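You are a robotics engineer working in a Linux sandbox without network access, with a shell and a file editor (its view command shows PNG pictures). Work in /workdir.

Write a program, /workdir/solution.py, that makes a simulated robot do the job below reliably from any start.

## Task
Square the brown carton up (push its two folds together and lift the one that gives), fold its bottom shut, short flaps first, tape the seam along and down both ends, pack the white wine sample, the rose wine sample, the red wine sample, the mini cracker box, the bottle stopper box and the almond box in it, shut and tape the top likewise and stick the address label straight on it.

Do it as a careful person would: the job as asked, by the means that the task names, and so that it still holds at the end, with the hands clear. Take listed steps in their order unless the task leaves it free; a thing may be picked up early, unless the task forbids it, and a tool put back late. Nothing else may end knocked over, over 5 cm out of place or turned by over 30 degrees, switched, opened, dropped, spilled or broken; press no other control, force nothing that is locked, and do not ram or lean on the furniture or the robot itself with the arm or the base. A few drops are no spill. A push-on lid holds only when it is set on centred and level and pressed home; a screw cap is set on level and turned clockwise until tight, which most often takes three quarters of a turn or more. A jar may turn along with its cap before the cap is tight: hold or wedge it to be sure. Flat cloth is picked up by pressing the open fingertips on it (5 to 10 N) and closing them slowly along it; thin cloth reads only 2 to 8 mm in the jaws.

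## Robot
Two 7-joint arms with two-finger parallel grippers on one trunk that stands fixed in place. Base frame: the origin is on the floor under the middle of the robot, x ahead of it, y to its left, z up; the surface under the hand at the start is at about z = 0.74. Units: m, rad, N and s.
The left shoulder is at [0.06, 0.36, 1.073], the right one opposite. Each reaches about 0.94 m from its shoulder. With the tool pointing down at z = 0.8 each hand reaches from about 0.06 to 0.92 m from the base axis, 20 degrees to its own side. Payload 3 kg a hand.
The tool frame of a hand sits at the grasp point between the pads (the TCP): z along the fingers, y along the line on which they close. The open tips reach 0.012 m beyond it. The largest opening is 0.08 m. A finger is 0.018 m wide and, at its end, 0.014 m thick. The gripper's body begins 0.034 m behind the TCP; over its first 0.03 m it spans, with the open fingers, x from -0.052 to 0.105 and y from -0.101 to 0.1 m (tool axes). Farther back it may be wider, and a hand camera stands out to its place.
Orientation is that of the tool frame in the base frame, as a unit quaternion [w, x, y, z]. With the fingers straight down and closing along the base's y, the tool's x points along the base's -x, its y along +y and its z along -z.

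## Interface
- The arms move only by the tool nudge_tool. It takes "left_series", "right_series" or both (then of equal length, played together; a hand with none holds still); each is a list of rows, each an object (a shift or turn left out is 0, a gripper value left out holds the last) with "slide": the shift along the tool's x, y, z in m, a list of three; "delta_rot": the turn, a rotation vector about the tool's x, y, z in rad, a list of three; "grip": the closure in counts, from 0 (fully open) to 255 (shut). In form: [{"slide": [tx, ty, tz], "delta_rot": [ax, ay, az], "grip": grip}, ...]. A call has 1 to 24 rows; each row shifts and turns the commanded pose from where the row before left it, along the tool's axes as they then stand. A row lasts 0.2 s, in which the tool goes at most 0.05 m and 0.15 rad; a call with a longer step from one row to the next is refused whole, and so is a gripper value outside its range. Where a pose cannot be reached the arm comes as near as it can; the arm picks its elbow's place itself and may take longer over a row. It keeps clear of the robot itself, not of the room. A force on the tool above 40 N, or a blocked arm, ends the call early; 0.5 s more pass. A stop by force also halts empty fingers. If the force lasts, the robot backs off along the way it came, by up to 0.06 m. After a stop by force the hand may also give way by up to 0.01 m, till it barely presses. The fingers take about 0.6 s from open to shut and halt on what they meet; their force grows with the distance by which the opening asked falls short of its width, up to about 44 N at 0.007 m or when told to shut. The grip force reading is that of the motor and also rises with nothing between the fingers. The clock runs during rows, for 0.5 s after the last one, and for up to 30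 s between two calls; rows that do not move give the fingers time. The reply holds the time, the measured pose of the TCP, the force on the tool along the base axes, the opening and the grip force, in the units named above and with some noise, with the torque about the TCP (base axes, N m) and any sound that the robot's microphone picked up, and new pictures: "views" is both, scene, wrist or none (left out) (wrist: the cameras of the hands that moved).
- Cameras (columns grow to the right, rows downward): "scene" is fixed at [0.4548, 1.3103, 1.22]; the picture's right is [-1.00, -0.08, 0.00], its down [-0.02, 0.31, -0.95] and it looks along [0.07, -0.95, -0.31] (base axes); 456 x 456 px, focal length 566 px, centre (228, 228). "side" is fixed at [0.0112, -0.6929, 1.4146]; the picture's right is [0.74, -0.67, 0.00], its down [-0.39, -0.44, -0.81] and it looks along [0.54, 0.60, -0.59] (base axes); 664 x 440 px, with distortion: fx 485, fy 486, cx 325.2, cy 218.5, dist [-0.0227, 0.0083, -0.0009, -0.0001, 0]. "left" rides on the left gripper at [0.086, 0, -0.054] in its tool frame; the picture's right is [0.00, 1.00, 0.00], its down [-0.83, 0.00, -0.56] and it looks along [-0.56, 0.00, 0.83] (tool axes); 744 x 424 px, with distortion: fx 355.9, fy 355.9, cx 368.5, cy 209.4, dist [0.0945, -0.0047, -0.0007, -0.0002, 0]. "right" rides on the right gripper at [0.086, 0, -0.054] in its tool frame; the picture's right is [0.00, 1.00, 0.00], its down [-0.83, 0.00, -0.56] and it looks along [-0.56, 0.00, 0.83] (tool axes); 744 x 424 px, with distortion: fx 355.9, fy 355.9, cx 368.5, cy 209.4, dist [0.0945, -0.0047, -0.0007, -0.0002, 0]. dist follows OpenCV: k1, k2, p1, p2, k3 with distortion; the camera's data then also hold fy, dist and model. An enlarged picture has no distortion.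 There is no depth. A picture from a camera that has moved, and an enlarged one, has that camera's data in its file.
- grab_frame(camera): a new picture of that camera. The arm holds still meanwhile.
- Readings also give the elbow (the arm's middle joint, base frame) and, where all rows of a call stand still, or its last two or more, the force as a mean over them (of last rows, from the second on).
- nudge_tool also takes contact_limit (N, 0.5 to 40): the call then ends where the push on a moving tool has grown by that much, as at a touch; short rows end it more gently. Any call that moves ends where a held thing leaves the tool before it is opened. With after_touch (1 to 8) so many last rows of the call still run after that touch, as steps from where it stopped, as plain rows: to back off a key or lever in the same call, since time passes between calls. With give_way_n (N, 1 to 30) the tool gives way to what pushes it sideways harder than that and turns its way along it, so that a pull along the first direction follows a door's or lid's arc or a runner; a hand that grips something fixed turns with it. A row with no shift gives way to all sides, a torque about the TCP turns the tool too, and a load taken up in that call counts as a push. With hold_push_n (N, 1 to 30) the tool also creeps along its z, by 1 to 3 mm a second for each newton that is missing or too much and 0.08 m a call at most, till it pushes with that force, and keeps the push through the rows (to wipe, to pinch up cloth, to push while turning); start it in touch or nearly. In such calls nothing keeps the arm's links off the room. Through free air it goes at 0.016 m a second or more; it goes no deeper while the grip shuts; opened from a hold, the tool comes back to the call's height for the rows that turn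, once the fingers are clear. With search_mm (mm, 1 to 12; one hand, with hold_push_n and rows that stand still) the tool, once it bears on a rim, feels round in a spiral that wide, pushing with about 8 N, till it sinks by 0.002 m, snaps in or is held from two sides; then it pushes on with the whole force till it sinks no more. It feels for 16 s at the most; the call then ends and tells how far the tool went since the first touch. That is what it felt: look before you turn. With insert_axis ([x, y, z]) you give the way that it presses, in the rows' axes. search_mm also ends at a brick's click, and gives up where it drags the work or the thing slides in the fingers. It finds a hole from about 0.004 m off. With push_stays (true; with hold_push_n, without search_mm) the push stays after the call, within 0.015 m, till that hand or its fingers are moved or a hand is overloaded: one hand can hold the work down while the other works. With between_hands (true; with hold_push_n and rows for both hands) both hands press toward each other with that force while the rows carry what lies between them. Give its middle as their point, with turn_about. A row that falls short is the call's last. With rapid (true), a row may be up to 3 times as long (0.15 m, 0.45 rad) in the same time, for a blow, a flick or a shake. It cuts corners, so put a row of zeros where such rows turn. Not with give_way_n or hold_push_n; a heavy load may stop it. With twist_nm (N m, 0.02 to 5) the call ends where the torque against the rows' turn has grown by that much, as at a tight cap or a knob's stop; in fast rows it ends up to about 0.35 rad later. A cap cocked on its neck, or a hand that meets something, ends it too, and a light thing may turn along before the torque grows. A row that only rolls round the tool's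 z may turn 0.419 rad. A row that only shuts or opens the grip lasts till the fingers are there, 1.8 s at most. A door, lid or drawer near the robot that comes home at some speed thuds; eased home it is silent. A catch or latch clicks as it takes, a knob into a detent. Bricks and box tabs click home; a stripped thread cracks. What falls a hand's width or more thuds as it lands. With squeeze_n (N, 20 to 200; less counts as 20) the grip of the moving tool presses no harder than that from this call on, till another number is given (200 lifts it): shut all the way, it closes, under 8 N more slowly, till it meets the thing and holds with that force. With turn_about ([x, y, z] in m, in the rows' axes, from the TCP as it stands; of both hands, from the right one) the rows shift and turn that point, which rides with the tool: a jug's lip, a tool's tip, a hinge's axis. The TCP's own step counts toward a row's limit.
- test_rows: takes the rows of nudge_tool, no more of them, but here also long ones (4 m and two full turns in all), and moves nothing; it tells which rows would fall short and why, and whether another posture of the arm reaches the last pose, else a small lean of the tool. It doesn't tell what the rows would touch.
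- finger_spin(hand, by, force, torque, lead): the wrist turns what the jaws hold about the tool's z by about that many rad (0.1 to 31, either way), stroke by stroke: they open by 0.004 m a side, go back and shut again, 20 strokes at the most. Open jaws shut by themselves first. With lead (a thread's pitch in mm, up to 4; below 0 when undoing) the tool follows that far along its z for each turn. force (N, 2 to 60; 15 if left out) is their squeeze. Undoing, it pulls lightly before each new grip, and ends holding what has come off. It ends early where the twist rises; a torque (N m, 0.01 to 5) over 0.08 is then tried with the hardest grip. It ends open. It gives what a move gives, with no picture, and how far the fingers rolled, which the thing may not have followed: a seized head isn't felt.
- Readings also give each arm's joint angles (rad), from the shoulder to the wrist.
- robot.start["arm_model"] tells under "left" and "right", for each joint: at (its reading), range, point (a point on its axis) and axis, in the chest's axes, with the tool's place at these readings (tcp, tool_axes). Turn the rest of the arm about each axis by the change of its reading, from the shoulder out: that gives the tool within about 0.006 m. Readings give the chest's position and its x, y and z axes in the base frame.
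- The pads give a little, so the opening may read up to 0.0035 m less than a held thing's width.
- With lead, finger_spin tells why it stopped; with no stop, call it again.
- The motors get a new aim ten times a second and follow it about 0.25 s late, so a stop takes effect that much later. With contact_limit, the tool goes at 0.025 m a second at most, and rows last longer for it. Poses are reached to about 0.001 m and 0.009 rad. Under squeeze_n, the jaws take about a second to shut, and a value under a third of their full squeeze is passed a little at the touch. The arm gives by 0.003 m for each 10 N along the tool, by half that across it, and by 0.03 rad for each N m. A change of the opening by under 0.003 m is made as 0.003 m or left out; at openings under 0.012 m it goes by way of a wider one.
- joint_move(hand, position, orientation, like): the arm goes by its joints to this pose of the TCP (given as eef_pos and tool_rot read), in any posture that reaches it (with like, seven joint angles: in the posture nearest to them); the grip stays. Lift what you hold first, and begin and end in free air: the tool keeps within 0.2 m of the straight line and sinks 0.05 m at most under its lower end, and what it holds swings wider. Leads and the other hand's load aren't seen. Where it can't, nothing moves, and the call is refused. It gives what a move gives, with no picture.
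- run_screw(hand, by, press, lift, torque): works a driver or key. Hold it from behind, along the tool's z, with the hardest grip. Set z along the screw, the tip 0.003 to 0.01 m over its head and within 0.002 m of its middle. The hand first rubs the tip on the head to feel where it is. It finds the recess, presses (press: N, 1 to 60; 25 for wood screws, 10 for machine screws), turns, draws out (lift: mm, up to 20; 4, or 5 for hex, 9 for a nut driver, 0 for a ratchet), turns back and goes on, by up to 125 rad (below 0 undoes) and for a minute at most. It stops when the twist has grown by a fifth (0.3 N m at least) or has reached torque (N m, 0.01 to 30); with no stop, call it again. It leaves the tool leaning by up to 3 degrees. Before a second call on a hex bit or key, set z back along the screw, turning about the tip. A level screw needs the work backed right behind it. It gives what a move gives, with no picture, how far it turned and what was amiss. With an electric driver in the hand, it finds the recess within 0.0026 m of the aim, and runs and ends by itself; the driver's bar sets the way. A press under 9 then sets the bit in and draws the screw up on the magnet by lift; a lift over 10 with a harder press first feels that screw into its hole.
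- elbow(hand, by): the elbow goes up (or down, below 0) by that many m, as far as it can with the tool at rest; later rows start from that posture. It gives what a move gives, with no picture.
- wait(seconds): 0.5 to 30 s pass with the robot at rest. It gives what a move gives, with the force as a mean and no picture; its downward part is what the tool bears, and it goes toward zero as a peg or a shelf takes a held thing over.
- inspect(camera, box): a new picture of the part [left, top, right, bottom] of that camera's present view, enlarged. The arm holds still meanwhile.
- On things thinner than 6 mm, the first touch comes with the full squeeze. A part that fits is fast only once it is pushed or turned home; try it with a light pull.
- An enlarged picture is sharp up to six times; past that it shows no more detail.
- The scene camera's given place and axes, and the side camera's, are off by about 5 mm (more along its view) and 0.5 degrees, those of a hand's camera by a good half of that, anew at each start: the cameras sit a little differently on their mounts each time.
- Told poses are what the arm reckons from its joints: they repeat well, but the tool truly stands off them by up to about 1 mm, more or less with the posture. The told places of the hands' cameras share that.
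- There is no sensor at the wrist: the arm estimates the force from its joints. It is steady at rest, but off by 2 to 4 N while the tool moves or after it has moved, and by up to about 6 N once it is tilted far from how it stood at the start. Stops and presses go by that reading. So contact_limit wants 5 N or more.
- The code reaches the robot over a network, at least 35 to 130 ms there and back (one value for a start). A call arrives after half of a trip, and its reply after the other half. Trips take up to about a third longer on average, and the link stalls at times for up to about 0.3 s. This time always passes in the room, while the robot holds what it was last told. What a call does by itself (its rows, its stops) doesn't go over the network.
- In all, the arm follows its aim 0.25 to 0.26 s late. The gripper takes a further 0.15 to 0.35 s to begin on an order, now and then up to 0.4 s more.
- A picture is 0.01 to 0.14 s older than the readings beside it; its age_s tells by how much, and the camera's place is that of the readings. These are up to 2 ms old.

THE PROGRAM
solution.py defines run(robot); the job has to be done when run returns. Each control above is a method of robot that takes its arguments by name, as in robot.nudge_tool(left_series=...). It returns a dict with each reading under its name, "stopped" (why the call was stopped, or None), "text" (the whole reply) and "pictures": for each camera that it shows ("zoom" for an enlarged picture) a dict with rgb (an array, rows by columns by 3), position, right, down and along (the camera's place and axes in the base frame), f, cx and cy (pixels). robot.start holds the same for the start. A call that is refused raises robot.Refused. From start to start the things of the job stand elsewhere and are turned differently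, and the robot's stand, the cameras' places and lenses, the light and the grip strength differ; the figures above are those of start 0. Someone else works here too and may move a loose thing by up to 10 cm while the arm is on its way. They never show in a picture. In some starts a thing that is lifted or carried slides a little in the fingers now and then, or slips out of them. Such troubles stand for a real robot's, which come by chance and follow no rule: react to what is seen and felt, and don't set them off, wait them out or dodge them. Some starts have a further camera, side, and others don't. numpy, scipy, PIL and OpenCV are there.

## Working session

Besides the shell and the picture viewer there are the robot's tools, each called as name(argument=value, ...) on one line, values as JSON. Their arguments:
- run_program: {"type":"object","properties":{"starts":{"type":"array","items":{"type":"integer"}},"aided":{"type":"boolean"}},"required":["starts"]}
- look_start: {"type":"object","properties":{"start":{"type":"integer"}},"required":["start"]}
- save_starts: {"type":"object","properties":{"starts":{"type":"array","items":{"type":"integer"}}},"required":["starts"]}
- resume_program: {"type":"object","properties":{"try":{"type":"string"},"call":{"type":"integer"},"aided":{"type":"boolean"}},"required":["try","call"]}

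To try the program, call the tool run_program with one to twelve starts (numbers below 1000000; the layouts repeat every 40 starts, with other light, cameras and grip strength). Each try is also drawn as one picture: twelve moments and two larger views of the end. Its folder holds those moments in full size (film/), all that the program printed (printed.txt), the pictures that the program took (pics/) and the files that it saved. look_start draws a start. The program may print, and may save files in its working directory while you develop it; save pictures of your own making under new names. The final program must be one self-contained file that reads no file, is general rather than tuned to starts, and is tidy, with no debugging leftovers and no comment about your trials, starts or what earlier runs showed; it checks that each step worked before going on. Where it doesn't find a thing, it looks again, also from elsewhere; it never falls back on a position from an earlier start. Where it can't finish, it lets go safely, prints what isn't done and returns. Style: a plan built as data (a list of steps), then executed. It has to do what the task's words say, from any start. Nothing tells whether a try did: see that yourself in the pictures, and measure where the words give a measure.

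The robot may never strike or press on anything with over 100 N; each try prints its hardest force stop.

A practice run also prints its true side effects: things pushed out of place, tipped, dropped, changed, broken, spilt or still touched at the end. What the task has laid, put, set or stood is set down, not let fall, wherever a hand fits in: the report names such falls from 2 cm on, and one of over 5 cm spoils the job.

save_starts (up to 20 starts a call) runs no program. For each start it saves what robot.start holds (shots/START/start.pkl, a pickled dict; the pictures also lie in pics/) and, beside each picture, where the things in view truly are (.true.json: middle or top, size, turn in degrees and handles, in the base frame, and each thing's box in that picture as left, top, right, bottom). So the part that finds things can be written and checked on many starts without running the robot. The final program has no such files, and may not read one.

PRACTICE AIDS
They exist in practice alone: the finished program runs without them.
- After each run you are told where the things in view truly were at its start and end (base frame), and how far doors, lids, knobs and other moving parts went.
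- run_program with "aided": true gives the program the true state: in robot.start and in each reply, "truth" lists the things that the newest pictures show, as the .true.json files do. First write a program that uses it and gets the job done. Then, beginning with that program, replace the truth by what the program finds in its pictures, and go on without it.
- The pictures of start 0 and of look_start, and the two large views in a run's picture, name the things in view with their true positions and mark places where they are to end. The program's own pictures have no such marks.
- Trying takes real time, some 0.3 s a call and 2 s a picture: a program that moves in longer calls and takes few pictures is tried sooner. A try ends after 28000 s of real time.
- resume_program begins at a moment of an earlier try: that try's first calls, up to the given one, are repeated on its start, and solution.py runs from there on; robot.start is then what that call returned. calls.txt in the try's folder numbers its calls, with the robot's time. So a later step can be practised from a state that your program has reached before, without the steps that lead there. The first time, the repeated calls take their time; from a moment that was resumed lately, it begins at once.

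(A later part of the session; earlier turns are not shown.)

```bash
cd /workdir && cat src/a_geometry.py src/b_arm.py src/c_rig.py
```

```text
"""Square up a flat carton, tape its bottom, pack six things, tape its top and label it."""
import math
from contextlib import suppress
from dataclasses import dataclass, field, replace
from functools import cache, partial
from itertools import product

import cv2
import numpy as np
from scipy.ndimage import correlate1d, minimum_filter1d
from scipy.optimize import least_squares
from scipy.spatial.transform import Rotation

LEFT, RIGHT = "left", "right"
HANDS = (LEFT, RIGHT)
OTHER = {LEFT: RIGHT, RIGHT: LEFT}
SIDE = {LEFT: 1.0, RIGHT: -1.0}
AHEAD, ACROSS, UP = np.eye(3)
SHOULDER = {hand: np.array([0.06, 0.36 * SIDE[hand], 0]) for hand in HANDS}
TABLE = 0.74


class Trouble(Exception):
    """A step did not do what it should."""


class Unseen(Trouble):
    """A thing was not found from anywhere."""


# ---------------------------------------------------------------- geometry
# Angles are in degrees unless a name says otherwise. A pose is (position, rotation matrix).

def vec(*values):
    return np.array(values, float)


def unit(v):
    return v / (np.linalg.norm(v, axis=-1, keepdims=True) + 1e-12)


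def sin(degrees):
    return math.sin(math.radians(degrees))


def cos(degrees):
    return math.cos(math.radians(degrees))


def heading(degrees):
    return vec(cos(degrees), sin(degrees), 0)


def bearing(v):
    return math.degrees(math.atan2(v[1], v[0]))


def wrap(degrees, period=360):
    return (degrees + period / 2) % period - period / 2


def at_height(p, z):
    return vec(p[0], p[1], z)


def turn(axis, degrees):
    return Rotation.from_rotvec(unit(axis) * math.radians(degrees)).as_matrix()


def from_rotvec(v):
    return Rotation.from_rotvec(v).as_matrix()


def to_rotvec(matrix):
    return Rotation.from_matrix(matrix).as_rotvec()


def aimed(fingers, camera):
    """The tool's rotation with the fingers along one direction and the camera toward another."""
    z = unit(fingers)
    x = unit(camera - z * (camera @ z))
    return np.column_stack([x, np.cross(z, x), z])


def leaning(toward, degrees, camera):
    """The tool pointing down, its wrist leaning toward a level direction."""
    return aimed(-UP * cos(degrees) - toward * sin(degrees), camera)


def moved(pose, shift):
    return pose[0] + shift, pose[1]


def between(a, b, share):
    return a[0] + (b[0] - a[0]) * share, a[1] @ from_rotvec(to_rotvec(a[1].T @ b[1]) * share)


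def apart(a, b):
    """The distance (m) and the angle (rad) between two poses."""
    return np.linalg.norm(a[0] - b[0]), np.linalg.norm(to_rotvec(a[1].T @ b[1]))


def span(first, last, step):
    """Values after the first up to the last, at most a step apart."""
    return np.linspace(first, last, max(1, math.ceil(abs(last - first) / step - 1e-9)) + 1)[1:]


def in_steps(poses, pace, swing):
    """The poses after the first on a way, at most a pace (m) and a swing (rad) apart."""
    return [between(a, b, share) for a, b in zip(poses, poses[1:]) for distance, angle in [apart(a, b)]
            for share in span(0, 1, 1 / max(1, distance / pace, angle / swing))]


def wrist(pose):
    return pose[0] - 0.207 * pose[1][:, 2]


def stretch(hand, p):
    """How far a point lies from a shoulder, seen from above."""
    return math.dist(p[:2], SHOULDER[hand][:2])


def grid(*lines):
    """All combinations of some lists of values, one in each row."""
    return np.stack(np.meshgrid(*lines), -1).reshape(-1, len(lines)).astype(float)

# ---------------------------------------------------------------- arm kinematics

class Arm:
    """The kinematics of one arm, worked out for many postures at once."""

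    def __init__(self, start, hand):
        model = start["arm_model"][hand]
        origin, axes = np.array(start["chest position"]), np.array(start["chest axes"]).T
        self.side = SIDE[hand]
        self.zero = np.array(model["at"])
        self.low, self.high = np.array(model["range"]).T
        self.low[3] = 0.55  # the elbow is never quite stretched
        self.points = np.array(model["point"]) @ axes.T + origin
        self.axes = np.array([unit(axes @ axis) for axis in model["axis"]])
        self.tcp = axes @ model["tcp"] + origin
        self.tool = axes @ np.array(model["tool_axes"]).T
        self.cross = np.array([np.cross(axis, -np.eye(3)) for axis in self.axes])
        low = vec(-1.6, -1.2, -1.8, 0.6, -2.4, 0.2, self.low[6])
        high = vec(1.6, 1.4, 1.8, 2.8, 2.4, 2.6, self.high[6])
        self.seeds = np.random.default_rng(0).uniform(low, high, (120, 7))

    def chain(self, q):
        """The tool's positions and rotations, and each joint's point and axis."""
        rotation, offset = np.tile(np.eye(3), (len(q), 1, 1)), np.zeros((len(q), 3))
        points, axes = [], []
        for i, k in enumerate(self.cross):
            point = rotation @ self.points[i] + offset
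            points.append(point)
            axes.append(rotation @ self.axes[i])
            angle = (q[:, i] - self.zero[i])[:, None, None]
            rotation = rotation @ (np.eye(3) + np.sin(angle) * k + (1 - np.cos(angle)) * (k @ k))
            offset = point - rotation @ self.points[i]
        return rotation @ self.tcp + offset, rotation @ self.tool, np.stack(points, 1), np.stack(axes, 1)

    def play(self, q):
        return np.minimum(q - self.low, self.high - q)

    def solve(self, q, pose, rounds):
        """Postures near q that reach the pose, easing off the joint limits, and what each misses it by."""
        for _ in range(rounds):
            p, rotation, points, axes = self.chain(q)
            error = np.hstack([pose[0] - p, 0.3 * to_rotvec(pose[1] @ rotation.transpose(0, 2, 1))])
            jacobian = np.concatenate([np.cross(axes, p[:, None] - points), 0.3 * axes], 2)
            damping = 1e-4 + 0.3 * (error ** 2).sum(1)
            square = jacobian.transpose(0, 2, 1) @ jacobian + damping[:, None, None] * np.eye(6)
            ease = 0.2 * np.sign(self.low + self.high - 2 * q) * np.maximum(0, 0.4 - self.play(q))
            rest = error - np.einsum("nji,nj->ni", jacobian, ease)
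            step = ease + (jacobian @ np.linalg.solve(square, rest[..., None]))[..., 0]
            q = np.clip(q + step, self.low, self.high)
        return q, np.linalg.norm(error, axis=1)

    def balls(self, q):
        """The middles of balls that fill the forearm from the elbow on, the wrist's housing and the hand."""
        p, rotation, points, axes = self.chain(q)
        forearm = [points[:, 3] + (points[:, 5] - points[:, 3]) * share for share in np.linspace(0, 1, 6)]
        hand = [p - rotation[:, :, 2] * back for back in (0.24, 0.17, 0.1)]
        return np.stack(forearm + [forearm[-1] + 0.085 * axes[:, 5]] + hand, 1)

    def comfort(self, q, miss, others):
        """Above zero for postures that reach with play at the joints and keep off the table and the other arm."""
        balls = self.balls(q)[:, :7]
        x, y, z = balls[:, 0].T
        lacking = [1.05 - z, 0.16 - self.side * y, -0.12 - x, 0.27 - np.hypot(x, y), TABLE + 0.125 - balls[..., 2].min(1)]
        cramped = (4, 3, 3, 3, 6) @ np.maximum(lacking, 0)
        if others is not None:
            cramped += np.maximum(0, 0.19 - np.linalg.norm(balls[:, :6, None] - others, axis=3).min((1, 2))) * 6
        return np.minimum(self.play(q).min(1), 0.45) - cramped - 100 * np.maximum(0, miss - 0.001)

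    def plan(self, way, now=None, others=None):
        """The best posture in which to begin a way of poses, and its least comfort along the way."""
        q, miss = self.solve(self.seeds if now is None else np.vstack([now, self.seeds]), way[0], 30)
        score = self.comfort(q, miss, others)
        kept = np.argsort(-score)[:40]
        first, q, score = q[kept], q[kept], score[kept]
        for pose in in_steps(way, 0.08, 0.3):
            q, miss = self.solve(q, pose, 5)
            score = np.minimum(score, self.comfort(q, miss, others))
        effort = 0.02 * np.abs(first[:, [0, 2, 4]]).sum(1)
        if now is not None:
            effort += 0.01 * np.abs(first - now).sum(1)
        best = np.argmax(score - effort)
        return first[best], score[best]


# ---------------------------------------------------------------- moving the robot

TIP = 0.012
OPEN = 0.08
FREE = 1.06
REST = {hand: (vec(0.42, 0.46 * SIDE[hand], 1.14), aimed(-UP, -AHEAD)) for hand in HANDS}


def rising(hand, pose, z):
    """Two poses that lead up to a height: straight up, and then a little nearer if the arm is far out."""
    nearer = unit(at_height(SHOULDER[hand] - pose[0], 0)) * np.interp(stretch(hand, pose[0]), [0.7, 0.78], [0, 0.05])
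    return [moved(pose, 0.56 * (z - pose[0][2]) * UP), moved(pose, (z - pose[0][2]) * UP + nearer)]


class Rig:
    """The robot's controls, with poses in the base frame."""

    def __init__(self, robot):
        self.robot = robot
        self.reading = robot.start
        self.arms = {hand: Arm(robot.start, hand) for hand in HANDS}
        self.aim = {hand: self.pose(hand) for hand in HANDS}

    def pose(self, hand):
        w, x, y, z = self.reading[hand + "_tool_rot"]
        return np.array(self.reading[hand + "_eef_pos"]), Rotation.from_quat([x, y, z, w]).as_matrix()

    def force(self, hand):
        return np.array(self.reading[hand + "_contact_force"])

    def width(self, hand):
        return self.reading[hand + "_grip_width"]

    def squeeze(self, hand):
        return self.reading[hand + "_gripper_force"]

    def holds(self, hand):
        return self.squeeze(hand) > 0.9 and self.width(hand) > 0.012

    def joints(self, hand):
        return np.array(self.reading[hand + "_joint angles"])

    def call(self, control, **arguments):
        self.reading = getattr(self.robot, control)(**arguments)
        if self.reading["stopped"]:
            self.aim = {hand: self.pose(hand) for hand in HANDS}
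        return self.reading["stopped"]

    def wait(self, seconds):
        self.call("wait", seconds=seconds)

    def grip(self, openings, squeeze=None):
        """Opens or shuts hands, given as {hand: opening}; a squeeze holds until the next one is given."""
        rows = {hand + "_series": [{"grip": round(255 * (1 - opening / OPEN))}] for hand, opening in openings.items()}
        self.call("nudge_tool", **rows, **({"squeeze_n": squeeze} if squeeze else {}))

    def stations(self, ways, pace, swing):
        """The ways cut into rows, each a {hand: pose}."""
        rows, here = [], {hand: self.aim[hand] for hand in ways}
        for poses in zip(*ways.values()):
            there = dict(zip(ways, poses))
            steps = [apart(here[hand], there[hand]) for hand in ways]
            count = max(1, *(max(distance / pace, angle / swing) for distance, angle in steps))
            rows += [{hand: between(here[hand], there[hand], share) for hand in ways}
                     for share in span(0, 1, 1 / count)]
            here = there
        return rows

    def follow(self, ways, pace=0.045, swing=0.14, gently=False, pressing=False, touch=None, **options):
        """Takes the hands along {hand: poses} together. With touch (N), tells whether they met something."""
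        if touch:
            options["contact_limit"] = touch
        rows = self.stations(ways, pace, swing)
        size = 20 if gently else 24
        for first in range(0, len(rows), size):
            part = rows[first:first + size]
            if gently:
                part = self.eased(part)
            series = {hand + "_series": self.series(hand, [row[hand] for row in part]) for hand in ways}
            stopped = self.call("nudge_tool", **series, **options)
            if stopped and touch and "as much as was asked" in stopped:
                return True
            if stopped:
                raise Trouble(stopped)
            for hand in ways:
                distance, angle = apart(self.pose(hand), self.aim[hand])
                short = (distance > 0.016 or angle > 0.07 + 0.04 * pressing) and "hold_push_n" not in options
                if short or not (pressing or touch):
                    self.aim[hand] = self.pose(hand)
                if short:
                    raise Trouble(f"the {hand} hand fell short by {distance:.3f} m and {angle:.2f} rad")
        return False

    def eased(self, rows):
        """The rows with the first and the last cut up, for a soft start and stop."""
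        def part(a, b, share):
            return {hand: between(a[hand], b[hand], share) for hand in b}

        if len(rows) == 1:
            rows = [part(self.aim, rows[0], 0.5), rows[0]]
        return ([part(self.aim, rows[0], share) for share in (0.15, 0.5)] + rows[:-1]
                + [part(rows[-2], rows[-1], share) for share in (0.5, 0.85)] + rows[-1:])

    def series(self, hand, poses):
        rows = []
        for p, rotation in poses:
            p0, rotation0 = self.aim[hand]
            rows.append({"slide": (rotation0.T @ (p - p0)).tolist(),
                         "delta_rot": to_rotvec(rotation0.T @ rotation).tolist()})
            self.aim[hand] = p, rotation
        return rows

    def move(self, hand, *poses, **options):
        return self.follow({hand: poses}, **options)

    def shift(self, hand, *shifts, **options):
        """Moves a hand by one shift after another."""
        return self.move(hand, *(moved(self.aim[hand], shift) for shift in np.cumsum(shifts, 0)), **options)

    def rise(self, hand, z):
        """Lifts a hand to a height, if it is lower."""
        if self.aim[hand][0][2] < z - 0.005:
            self.move(hand, *rising(hand, self.aim[hand], z))

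    def swing(self, hand, pose, *then):
        """Goes through free air by the joints, into a posture that suits the poses that come next."""
        if not self.swung(hand, [pose, *then]):
            self.swung(hand, [REST[hand]])
            if not self.swung(hand, [pose, *then]):
                self.move(hand, pose)

    def swung(self, hand, way):
        other = self.arms[OTHER[hand]].balls(self.joints(OTHER[hand])[None])[0]
        posture, comfort = self.arms[hand].plan(way, self.joints(hand), other)
        if comfort < 0.15: log('  COMFORT', hand, '%.2f' % comfort)  # dev
        x, y, z, w = Rotation.from_matrix(way[0][1]).as_quat().tolist()
        try:
            stopped = self.call("joint_move", hand=hand, position=way[0][0].tolist(), orientation=[w, x, y, z],
                                like=posture.tolist())
        except self.robot.Refused:
            log('  REFUSED', hand, way[0][0], sys.exc_info()[1])  # dev
            return False
        self.aim[hand] = self.pose(hand)
        if stopped:
            raise Trouble(stopped)
        return True

    def rest(self, *hands):
        for hand in hands:
            if sum(apart(self.aim[hand], REST[hand])) > 0.03:
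                self.rise(hand, FREE)
                self.swing(hand, REST[hand])

    def comfort(self, hand, way):
        return self.arms[hand].plan(way)[1]
```

```bash
cd /workdir && cat src/k_pack.py src/m_layout.py
```

```text
# ---------------------------------------------------------------- shifting the box and turning it over

def wall_pose(hand, middle, across, roll, press):
    """An open hand with its fingertips on a long wall, at one side of a point in the box, rolled with the box."""
    outward = SIDE[hand] * across
    rotation = turn(across, roll) @ leaning(outward, 80, UP)
    return middle + outward * (WIDTH / 2 + 0.004 - press) - TIP * rotation[:, 2], rotation


def wall_poses(stops, press):
    return {hand: [wall_pose(hand, *stop, press) for stop in stops] for hand in HANDS}


def quarter_turns(box, spot):
    """Two quarter turns, each a list of (grip point, across, roll): onto the box's end, and on onto its bottom."""
    def stops(first, last, across, roll):
        return [(first, box.across, roll), (at_height(first, 0.99), box.across, roll),
                (at_height((first + last) / 2, 0.99), unit(box.across + across), roll + 45),
                (at_height(last, 0.99), across, roll + 90), (last, across, roll + 90)]

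    level = TABLE + LENGTH / 2 + 0.062
    return (stops(box.at(-0.06, 0, -0.04), at_height(box.at(0.055), level), box.across, -30),
            stops(at_height(box.at(0.009), level), at_height(spot.at(0.06), UPRIGHT - 0.015), spot.across, -90))


def turning_stage(box):
    first, second = quarter_turns(box, box)
    swept = carried(block_balls((-0.17, -0.09, -0.17), (0.17, 0.09, -0.15)), (box.middle, box.axes))
    return Stage([(hand, OPEN, way + wall_poses(second[-1:], -0.03)[hand])
                  for hand, way in wall_poses(first + second, 0).items()], [swept])


def come_to_walls(rig, stops):
    rig.grip({LEFT: OPEN, RIGHT: OPEN})
    for hand, way in wall_poses(stops, -0.03).items():
        rig.swing(hand, moved(way[0], (FREE - way[0][0][2]) * UP + 0.05 * SIDE[hand] * stops[0][1]), *way)


def leave_walls(rig, box):
    rig.follow({hand: [moved(rig.aim[hand], 0.04 * SIDE[hand] * box.across + 0.25 * UP)] for hand in HANDS})


def centre_box(job):
    """Slides the box back to its spot between both hands, if it has strayed."""
    rig, box, spot = job.rig, job.box, job.spot
    if math.dist(box.middle[:2], spot.middle[:2]) < 0.025 and abs(box.yaw - spot.yaw) < 7 and taping_slack(box) > 0:
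        return
    folds = job.eyes.box(HANDS, *FOLD_STATES)
    stops = [(at_height(place.at(0.06), box.middle[2] - 0.012), place.across, 0) for place in (job.box, spot)]
    come_to_walls(rig, stops)
    rig.follow(wall_poses(stops[:1], -0.03))
    rig.follow(wall_poses(stops, 0.003), pace=0.004, swing=0.03, pressing=True)
    rig.follow(wall_poses(stops[1:], -0.03), pace=0.006)
    leave_walls(rig, spot)
    job.eyes.places["carton"] = box_at(spot.middle, spot.yaw, box.middle[2])
    job.eyes.box(HANDS, folds)


def turn_over(job):
    rig = job.rig
    if job.box.middle[2] == BOTTOM_UP:
        first, second = quarter_turns(job.box, job.spot)
        come_to_walls(rig, second if job.on_end else first + second)
        for stops in (first, second)[job.on_end:]:
            middle, across, roll = stops[-1]
            rig.follow(wall_poses(stops[:1], -0.03))
            rig.follow(wall_poses(stops[:1], 0.004), pace=0.004, pressing=True)
            rig.follow(wall_poses(stops[1:-1] + [(middle + 0.012 * UP, across, roll)], 0.004),
                       pace=0.02, swing=0.1, gently=True, pressing=True)
            rig.follow(wall_poses([(middle - 0.002 * UP, across, roll)], 0.004), pace=0.002, pressing=True)
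            job.on_end = not job.on_end
            rig.follow(wall_poses(stops[-1:], -0.03), pace=0.006)
        job.eyes.places["carton"] = box_at(job.spot.middle, job.spot.yaw, UPRIGHT)
        job.creased, job.rolled = set(), False
        leave_walls(rig, job.spot)
    job.eyes.box(HANDS, STANDING)


# ---------------------------------------------------------------- packing

def inside_pose(box, along, z):
    """The left hand in the open box, which it fills from side to side; it leans to get nearer to an end."""
    lean = np.interp(along, [-0.0255, -0.013, 0.008, 0.0245], [-10, 0, 0, 10])
    return at_height(box.at(along, -0.0255), z), leaning(-box.along, lean, box.across)


def packing_goal(box):
    return inside_pose(box, 0, 0.82)


def shove(rig, box, item, z):
    """Clears a gap beside an item with the backs of the fingers, unless something lies in their way."""
    beside, (near, far) = -0.016 * np.sign(item.along), item.gap
    rig.grip({LEFT: 0})
    rig.move(LEFT, inside_pose(box, beside, z + 0.026), pace=0.02)
    if not rig.move(LEFT, inside_pose(box, beside, z + 0.008), inside_pose(box, (near + far) / 2, z), pace=0.003, touch=8):
        rig.grip({LEFT: far - near - 0.028})
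        rig.grip({LEFT: far - near - 0.036})


def lower_item(rig, box, item):
    """Lowers the held item to its place in the box. Tells whether it has come to stand on something else."""
    rig.move(LEFT, inside_pose(box, 0, 0.88), gently=True, pace=0.02)
    if not rig.move(LEFT, inside_pose(box, item.along, item.height + 0.015), pace=0.004, touch=8):
        rig.move(LEFT, inside_pose(box, item.along, item.height), pace=0.002, touch=6)
    return rig.aim[LEFT][0][2] > item.height + 0.012


def put_in(job, item):
    rig, eyes = job.rig, job.eyes
    eyes.box([RIGHT], STANDING)
    box, width = job.box, rig.width(LEFT)
    carry(job, *job.held[1].onward(eyes.places[item.name], packing_goal(box)))
    stacked = lower_item(rig, box, item)
    if stacked and item is ITEMS[-2]:  # the middle has to stay free for the last item
        item = replace(ITEMS[0], name=item.name)
        stacked = lower_item(rig, box, item)
    z = rig.aim[LEFT][0][2] if stacked else TABLE + 0.039
    rig.grip({LEFT: width + 0.012})
    job.held = None
    rig.shift(LEFT, 0.025 * UP, pace=0.01)
    if item.gap:
        shove(rig, box, item, z)
    rig.move(LEFT, inside_pose(box, 0, 0.88), inside_pose(box, 0, 1.04), pace=0.03)


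def is_packed(job, item):
    over = inside_pose(job.box, 0, 1.04)
    if sum(apart(job.rig.aim[LEFT], over)) > 0.05:
        job.rig.swing(LEFT, over)
    return job.eyes.in_box(job.eyes.view(LEFT), item.name)


def pack(job, item):
    centre_box(job)
    try:
        for _ in range(3):
            job.eyes.come_to_watch(job.box, RIGHT)
            fallen_in = covered(job.eyes.places[item.name].middle, job.box, -0.015)
            if fallen_in or take(job, item.name, PACKING_HOLDS, packing_goal(job.box)):
                break
            clear_items(job, busy_room(box_work(job)), [item.name])
        else:
            raise Trouble(f"the {item.name} cannot be got at")
    except Unseen as unseen:
        print(f"{unseen} on the table; looking into the box")
    if job.held:
        put_in(job, item)
    if not is_packed(job, item):
        raise Trouble(f"the {item.name} is not in the box")
    del job.eyes.places[item.name]
    packed(item)  # dev


# ---------------------------------------------------------------- making room

def boxing_stage(spot):
    """All that is done to the standing box."""
    boxes = [box_at(spot.middle, spot.yaw, hinges) for hinges in (BOTTOM_UP, UPRIGHT)]
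    stages = [*map(taping_stage, boxes), *map(folding_stage, boxes), turning_stage(boxes[0]), laying_stage(boxes[1])]
    return Stage([way for stage in stages for way in stage.ways], [load for stage in stages for load in stage.loads])


def box_work(job):
    return boxing_stage(job.spot)


def on_table(job, place, margin):
    return covered(place_balls(place)[:, :3], job.eyes.places["table"], -margin).all()


def best_place(job, places, stage_at, cost):
    """The place for a stage that best weighs the arms' comfort against what is in the way and a further cost."""
    balls = stage_at(Place(TABLE * UP, 0, places[0].shape)).balls()
    costs = [job.crowding(carried(balls, (at_height(place.middle, 0), place.axes))) + cost(place) for place in places]
    best, least = None, 3.0
    for index in np.argsort(costs):
        needed = 0.25 - (least - costs[index]) / 2
        if needed > 0.24:
            break
        comfort = stage_at(places[index]).comfort(job.rig, max(needed, 0.03))
        if comfort > max(needed, 0.03):
            best, least = places[index], costs[index] + 2 * max(0, 0.25 - comfort)
    log('    best', best and (best.middle[:2], best.yaw), '%.2f' % least)  # dev
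    if not best:
        raise Trouble("there is no room to work in")
    return best


def choose_places(job):
    """Chooses where the box will stand and where the flat carton is squared up."""
    blank, gun = job.eyes.places["carton"], job.eyes.places[GUN]
    fetching = hand_balls(0.05, *GUN_HOLD.way(gun))
    spots = [box_at(p, p[2], BOTTOM_UP) for p in grid(np.arange(0.47, 0.62, 0.02), np.arange(-0.1, 0.27, 0.02), range(-15, 16, 5))]
    spots = [spot for spot in spots if on_table(job, spot, 0.005) and taping_slack(spot) > 0.012]
    job.spot = best_place(job, spots, boxing_stage,
                          lambda spot: abs(spot.middle[0] - 0.53) + 0.3 * abs(spot.middle[1] - 0.11) + 0.002 * abs(spot.yaw)
                          + 0.3 * (room(fetching, [spot]) < 0))
    flats = [Place(at_height(p, TABLE), p[2], blank.shape)
             for p in grid(np.arange(0.5, 0.67, 0.02), np.arange(-0.1, 0.17, 0.02), range(-110, -59, 10))]
    job.flat = best_place(job, [flat for flat in flats if on_table(job, flat, 0.01)], squaring_stage,
                          lambda flat: 0.2 * np.linalg.norm(flat.middle - blank.middle) + 0.5 * abs(flat.middle[0] - 0.58)
                          + 0.3 * abs(flat.middle[1] - 0.02) + 0.001 * abs(flat.yaw + 90))


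def busy_room(stage):
    """Balls for the room that a stage takes near the table."""
    balls = stage.balls()
    return balls[balls[:, 2] - balls[:, 3] < TABLE + 0.12]


def packable(job, place, others, holds=PACKING_HOLDS):
    return any(hold.suits(job.rig, place, others, packing_goal(job.spot)) for hold in holds)


def item_parking(job, name, hold, busy):
    """The nearest place that is out of the way and good for packing from; the right hand just passes an item on."""
    now, others = job.eyes.places[name], job.eyes.others(name)
    box = [box_at(job.spot.middle, job.spot.yaw, UPRIGHT)] * (hold.hand == LEFT)
    places = [Place(at_height(p, TABLE), p[2], now.shape)
              for p in grid(np.arange(0.34, 0.85, 0.025), np.arange(-0.2, 0.75, 0.025), range(0, 360, 45))
              if all(0.36 < stretch(hand, p) < 0.78 for hand in (LEFT, hold.hand))]
    twist = hold.twist(hold.pose(now))
    places.sort(key=lambda place: math.dist(place.middle, now.middle) + 0.0005 * abs(hold.twist(hold.pose(place)) - twist))
    return next((place for gap in (0.035, 0.015) for place in places
                 if on_table(job, place, 0.025) and room(place_balls(place), others) > gap
                 and (hold.hand == RIGHT or room(busy, [place]) > 0.015)
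                 and packable(job, place, others + box, PACKING_HOLDS[:2])
                 and hold.level.suits(job.rig, place, others, hold.pose(now))), None)


def gun_parking(job, busy, hold=GUN_HOLD):
    """The gun's own place, or the nearest to it that is out of the way."""
    home, now, others = job.gun_home, job.eyes.places[GUN], job.eyes.others(GUN)
    places = [Place(at_height(p, TABLE), p[2], FLAT_GUN)
              for p in grid(np.arange(0.38, 0.87, 0.02), np.arange(-0.7, -0.05, 0.02), range(-105, 106, 15))]
    places.sort(key=lambda place: np.linalg.norm(place.middle - home.middle) + 0.002 * abs(place.yaw))
    return next((place for place, gap in [(home, 0.003), *product(places, [0.012])]
                 if gun_fits(job, place, gap) and room(busy, [place]) > gap + 0.004
                 and room(hand_balls(0.05, GUN_HOLD.pose(place)), others) > gap - 0.003 and gun_suits(job, place, job.spot)
                 and (hold is GUN_HOLD or hold.level.suits(job.rig, place, others, hold.pose(now)))), None)


def move_thing(job, name, busy):
    """Sets a thing down where it is out of the way and easy to take. Tells whether there was a way to try that."""
    hold = first_hold(job, name, GUN_HOLDS if name == GUN else MOVING_HOLDS)
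    place = hold and (gun_parking(job, busy, hold) if name == GUN else item_parking(job, name, hold, busy))
    if place and take(job, name, [hold], hold.level.pose(place)):
        put_at(job, replace(place, shape=job.eyes.places[name].shape))
    return bool(place)


def clear_items(job, busy, names):
    """Moves those of some items that are in the way, or hard to take for packing, and any that hem them in."""
    places, box = job.eyes.places, box_at(job.spot.middle, job.spot.yaw, UPRIGHT)
    for _ in range(16):
        awkward = [name for name in names
                   if room(busy, [places[name]]) < 0.006 or not packable(job, places[name], job.eyes.others(name) + [box])]
        log('    awkward', awkward)  # dev
        if not awkward:
            return
        beside = [item.name for item in ITEMS if item.name in places and item.name not in awkward
                  and room(place_balls(places[item.name]), [places[name] for name in awkward]) < 0.03]
        if not (any(move_thing(job, name, busy) for name in awkward + beside)
                or any(drag_thing(job, name) for name in sorted(awkward + beside, key=FRAIL.__eq__))):
            break
    raise Trouble(f"the {awkward[0]} cannot be got at")


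def make_room(job):
    """Moves the gun and the items out of the way of the work, and to where they can be taken later."""
    choose_places(job)
    dragging = list(map(place_balls, drag_way(job.box, job.flat, job.crowding)))
    squaring, boxing = squaring_stage(job.flat), boxing_stage(job.spot)
    coming = Stage(squaring.ways + boxing.ways, dragging + squaring.loads + boxing.loads)
    clear_items(job, busy_room(coming), [item.name for item in ITEMS])
    put_gun_away(job, lambda job: coming)
```

```bash
cd /workdir && cat src/j_tape.py
```

```text
# ---------------------------------------------------------------- taping
# The right hand holds the gun upright from the side and draws it from the far end toward the robot.

WALL, START, DOWN, STEEP = CORNER + ROLLER_RADIUS, 0.038, 0.046, 78
NOSE = IN_HAND @ (ROLLER - GRIP)
LEAVING = (-WALL - 0.025, -DOWN, 38), (-WALL - 0.035, -0.035, 35, 0.15)
GUN_BALLS = np.array([(*IN_HAND @ (vec(x, y, 0.029) - GRIP), radius) for x, y, radius in
                      ((0.036, 0.009, 0.058), (0.125, -0.036, 0.036), (-0.14, -0.018, 0.02))])
HANGING_BALLS = np.array([(0, 0, 0.17, 0.07), (0, 0, 0.26, 0.05)])


def roller_pose(box, along, up, lean, aside=0.0):
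    """The hand's pose with the roller's middle at a place of the box, the handle leaning toward the robot."""
    rotation = aimed(box.across, UP * cos(lean) - box.along * sin(lean))
    return box.at(along, -aside, up) - rotation @ NOSE, rotation


def ready_pose(box):
    """The gun upright beside the box, its roller low over the table."""
    return roller_pose(box, 0, TABLE + 0.08 - box.middle[2], 20, 0.16)


def passing_pose(box, along, aside):
    """The gun upright at a place beside the box, its roller level with the walls."""
    return roller_pose(box, along, min(-0.035, TABLE + 0.1 - box.middle[2]), 0, aside)


def coming_way(box):
    """The gun's way, low over the table, from beside the box to behind its far end."""
    return [ready_pose(box), *(passing_pose(box, WALL + 0.025, aside) for aside in (0.15, 0.015))]


def taping_stage(box):
    stops = (WALL, -START, -5), (WALL, 0.002, -5), (0.03, 0.01, 8), (-CORNER, 0.01, 48), (-WALL, -DOWN, STEEP), *LEAVING
    way = coming_way(box) + [roller_pose(box, *stop) for stop in stops]
    return Stage([(RIGHT, 0.022, way + way[:1])], [carried(GUN_BALLS, *way[1:])])


def taping_slack(box):
    """How far the right arm is from its full stretch behind the box, and the gun's butt from the left arm before it."""
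    return min(0.785 - stretch(RIGHT, wrist(roller_pose(box, WALL + 0.018, -START, -5))), stretch(LEFT, box.at(-0.42)) - 0.135)


def gun_fits(job, gun, gap):
    """Whether the gun has room to lie at a place. Its handle may overhang the table."""
    body = gun.outer(grid((-0.04, 0.15), (-0.06, 0.06), 0))
    return covered(body, job.eyes.places["table"], -gap).all() and room(place_balls(gun), job.eyes.others(GUN)) > gap


def turning_way(gun, hold, flat):
    """Three ways: they lift an upturned gun till it hangs, spin it and take it along, and lay it on its underside."""
    def arc(foot, advance, angle):
        return foot + (1 - cos(angle)) * advance + (TABLE + 0.31 - foot[2]) * sin(angle) * UP

    p, rotation = hold.pose(gun)
    last = flat.outer(gun.shape.grip * (1, -1, 1)) + 0.003 * UP, aimed(-UP, -hold.end * flat.along)
    laying = [(arc(last[0], 0.2 * flat.along, a), turn(flat.across, -0.42 * a) @ last[1]) for a in range(90, -1, -10)]
    advance = np.clip((laying[0][0] - p) @ gun.along, 0.1, 0.2) * gun.along
    lifting = [(arc(p, advance, a), rotation) for a in range(0, 91, 15)]
    tops = np.linspace(lifting[-1][0], laying[0][0], 4)
    return lifting, [(top, pose[1]) for top, pose in zip(tops, hold.onward(gun, last))], laying


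def turning_ways(job, gun):
    """Holds, places and ways for turning an upturned gun over, the nearest places first."""
    others = job.eyes.others(GUN)
    holds = [hold for hold in PLAIN_HOLDS if hold.suits(job.rig, gun, others)]
    flats = [Place(gun.at(*p[:2]), gun.yaw + p[2], FLAT_GUN) for p in grid(*[np.linspace(-0.2, 0.2, 11)] * 2, range(0, 360, 30))]
    flats.sort(key=lambda flat: math.dist(flat.at(0.065), gun.at(0.065)) + 0.001 * abs(wrap(flat.yaw)))
    for flat, hold in product(flats, holds):
        if all(0.38 < stretch(hold.hand, flat.at(along)) < 0.76 for along in (-0.135, 0.065)) and gun_fits(job, flat, 0.01):
            lifting, hanging, laying = turning_way(gun, hold, flat)
            way = lifting + hanging + laying
            balls = np.vstack([hand_balls(0.05, *way), carried(HANGING_BALLS, *hanging[1:])])
            if abs(hold.twist(way[-1])) < 150 and room(balls, others) > 0.001 and job.rig.comfort(hold.hand, way) > 0.1:
                yield hold, flat, way


def turn_gun(job):
    """Turns an upturned gun over by the handle's end, which pivots between the pads. Tells whether there was room."""
    rig = job.rig
    for hold, flat, way in turning_ways(job, job.eyes.places[GUN]):
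        log('    NOTE turn', hold.hand, flat.middle[:2], '%.0f' % flat.yaw)  # dev
        if take(job, GUN, [hold], way[-1]):
            rig.move(hold.hand, *way[1:], pace=0.012, swing=0.1, pressing=True)
            job.eyes.places[GUN], job.held = flat, None
            rig.grip({hold.hand: OPEN})
            rig.shift(hold.hand, -0.06 * way[-1][1][:, 2], pace=0.005)
            job.eyes.locate(GUN)
        return True
    return False


def gun_suits(job, gun, *more):
    """Whether the right hand can take the gun from a place to the box, among the things on the table and some more."""
    return GUN_HOLD.suits(job.rig, gun, [*job.eyes.others(GUN), *more], ready_pose(job.spot))


def put_gun_away(job, coming):
    """Sees to it that the gun lies flat where it is easy to take, and out of the way of a coming stage."""
    busy = busy_room(coming(job))
    for _ in range(9):
        gun = job.eyes.places[GUN]
        if gun.shape is FLAT_GUN and room(busy, [gun]) > 0.002 and gun_suits(job, gun, job.spot):
            return
        if not (gun.shape is FLAT_GUN and move_thing(job, GUN, busy) or gun.shape is UPTURNED_GUN and turn_gun(job)
                or drag_thing(job, GUN)):
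            job.eyes.locate(GUN)
            break
    raise Trouble("the tape gun cannot be got at")


def press_flaps_shut(rig, box):
    shut = box.at(-0.02, 0, TIP - 0.004), aimed(-UP, -box.along)
    rig.grip({LEFT: OPEN})
    rig.swing(LEFT, moved(shut, 0.13 * UP + 0.12 * box.across), moved(shut, 0.1 * UP), shut)
    rig.move(LEFT, moved(shut, 0.1 * UP), moved(shut, 0.05 * UP))
    rig.move(LEFT, shut, pace=0.005, pressing=True)


def steady_box(rig, box):
    """Takes the left hand off the seam, and has it hold the box by its left flap."""
    rotation = leaning(box.across, 40, box.across)
    steady = box.at(-0.02, 0.055, 0.003) - TIP * rotation[:, 2], rotation
    rig.shift(LEFT, 0.04 * UP, pace=0.01)
    rig.shift(LEFT, 0.03 * UP + 0.05 * box.across - 0.03 * box.along)
    rig.move(LEFT, moved(steady, 0.04 * UP + 0.02 * box.across - 0.03 * box.along), moved(steady, 0.015 * UP))
    rig.move(LEFT, steady, pace=0.002, pressing=True)


def gun_shift(job):
    """How far the gun has slid and tipped in the hand, beyond what may be an error of the picture."""
    seat = job.eyes.gun_seat()
    slid, tipped = seat - np.clip(seat, (-0.002, -1), (0.002, 1))
    job.held = GUN, replace(GUN_HOLD, offset=min(slid, 0))
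    return slid, tipped


def straighten_gun(rig, box):
    """From behind the box, lays the gun's plate against the box's side, which turns it back between the pads."""
    (_, corner, behind), beside = coming_way(box), passing_pose(box, 0.075, 0.16)
    rig.move(RIGHT, corner, beside, pace=0.028)
    rig.move(RIGHT, passing_pose(box, 0.075, WIDTH / 2 + ROLLER[2] + 0.003), pace=0.004)
    rig.move(RIGHT, beside, corner, behind, pace=0.028)


def roller_lag(rig, width):
    """How far the roller is held off from its aim: the arm gives, and the handle prises the fingers wider apart."""
    now, sent = (p + rotation @ NOSE for p, rotation in (rig.pose(RIGHT), rig.aim[RIGHT]))
    return math.dist(now, sent) + 8 * max(0, rig.width(RIGHT) - width - 0.0003)


def roll_tape(job, slid, tipped):
    """Rolls the tape up the far end, along the seam and down the near end, and cuts it there."""
    rig, box, width = job.rig, replace(job.box), job.rig.width(RIGHT)
    give = np.interp(rig.squeeze(RIGHT), [24, 36], [0.003, 0])  # a weak grip yields, so the hand presses farther

    def at(along, up, lean):
        p, rotation = roller_pose(box, along, up, lean)
        return p - slid * rotation[:, 0], rotation @ turn(ACROSS, -tipped)

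    def round_corner(stops, outward, pace):
        """Eases off while the roller is caught, and takes the box to reach that much farther."""
        rig.move(RIGHT, *(at(*stop) for stop in stops), pace=pace, pressing=True)
        for _ in range(5):
            log('    lag %.1f' % (1000 * roller_lag(rig, width)))  # dev
            if roller_lag(rig, width) < 0.009:
                return
            box.middle = box.middle + outward
            rig.move(RIGHT, at(*stops[-1]), pressing=True)

    rig.move(RIGHT, *(at(WALL + gap, -START, -5) for gap in (0.018, 0.01, 0.004, 0, -0.004, -0.007 - give)),
             pace=0.028, pressing=True)
    round_corner([(WALL - 0.005 - 2 * give, 0.004 - START, -5), (WALL - 0.005 - 3 * give, -0.01, -5),
                  *((CORNER + 0.007 * cos(a) - 3 * give, 0.002 + 0.01 * sin(a), min(7, a / 5)) for a in range(0, 91, 15)),
                  (0.108, 0.011, 4)], 0.0015 * UP, 0.004)
    rig.move(RIGHT, at(0.095, 0.0105, 0), pace=0.004, pressing=True)
    box.middle = job.box.middle
    slid += at(0.095, 0.0135, 0)[0][2] - rig.pose(RIGHT)[0][2]  # the roller rests on the flaps, so the hand's height tells
    log('    NOTE felt %.1f' % (1000 * slid))  # dev
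    steady_box(rig, box)
    rig.move(RIGHT, *(at(s, 0.01, np.interp(s, [-CORNER, 0.03, 0.095], [48, 8, 0])) for s in span(0.095, -CORNER, 0.01)),
             pace=0.02, pressing=True)
    round_corner([*((-CORNER - 0.012 * sin(a), 0.002 + 0.009 * cos(a), 48 + a / 3) for a in span(0, 90, 15)),
                  (-WALL + 0.003, -0.005, STEEP)], -0.003 * box.along, 0.008)
    press = 0.005 + give
    rig.move(RIGHT, at(-WALL + press - 0.001, -0.004, STEEP), at(-WALL + press, 2 * give - DOWN, STEEP), pace=0.004, pressing=True)
    log('    NOTE wall %.0f w%.1f' % (1000 * roller_lag(rig, width), give / 0.003))  # dev
    job.rolled = True
    for first, last in ((STEEP, 37), (37, 31)):
        rig.move(RIGHT, *(at(-WALL + np.interp(a, [43, STEEP], [0.003 + 3 * give, press]), give - DOWN, a)
                          for a in span(first, last, 2)), pace=0.008, pressing=True)
        if "snap" in rig.reading["text"]:
            break
    rig.move(RIGHT, at(-WALL - 0.008, -DOWN, 37), *(roller_pose(box, *stop) for stop in LEAVING),
             *low_way(job, [roller_pose(box, *LEAVING[1]), ready_pose(job.box)])[::2], pace=0.028)


def fetch_gun(job):
    """Brings the gun upright beside the box, while the left hand holds the flaps shut."""
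    rig, ready = job.rig, ready_pose(job.box)
    if not take(job, GUN, [GUN_HOLD], ready):
        raise Trouble("the tape gun does not lie ready")
    press_flaps_shut(rig, job.box)
    carry(job, *GUN_HOLD.onward(job.eyes.places[GUN], ready))
    rig.call("elbow", hand=RIGHT, by=1.29 - rig.reading["right_elbow"][2])  # under a lower elbow the wrist flips


def use_gun(job):
    """Takes the gun round the box's far end and along the seam, unless it has slid in the hand, and back beside the box."""
    rig, way = job.rig, [job.rig.aim[RIGHT], *coming_way(job.box)[1:]]
    if gun_shift(job)[0] < -0.03:
        return
    rig.move(RIGHT, *way[1:], pace=0.028)
    slid, tipped = gun_shift(job)
    if tipped > 3:
        straighten_gun(rig, job.box)
        slid, tipped = gun_shift(job)
    if abs(slid) < 0.004 and abs(tipped) < 15:
        roll_tape(job, slid, tipped)
    else:
        rig.move(RIGHT, *(moved(pose, 0.02 * UP) for pose in way[::-1]), pace=0.028)
    gun_shift(job)


def is_taped(job):
    job.eyes.box(HANDS, CREASED, SHUT)
    return job.rolled and job.eyes.tape()


def tape_seam(job, coming):
    """Tapes the box's upper seam, and lays the gun clear of a coming stage."""
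    if is_taped(job):
        return
    put_gun_away(job, lambda job: taping_stage(job.box))
    centre_box(job)
    fetch_gun(job)
    use_gun(job)
    put_at(job, gun_parking(job, busy_room(coming(job))) or job.eyes.places[GUN])
    job.rig.shift(LEFT, 0.02 * UP + 0.01 * job.box.across, 0.12 * UP + 0.15 * job.box.across)
    job.rig.move(LEFT, watch_pose(LEFT, job.box))
    if not is_taped(job):
        raise Trouble("the tape has a gap" if job.rolled else "the tape gun has slid in the hand")
    tape_pictures(job.box)  # dev
```

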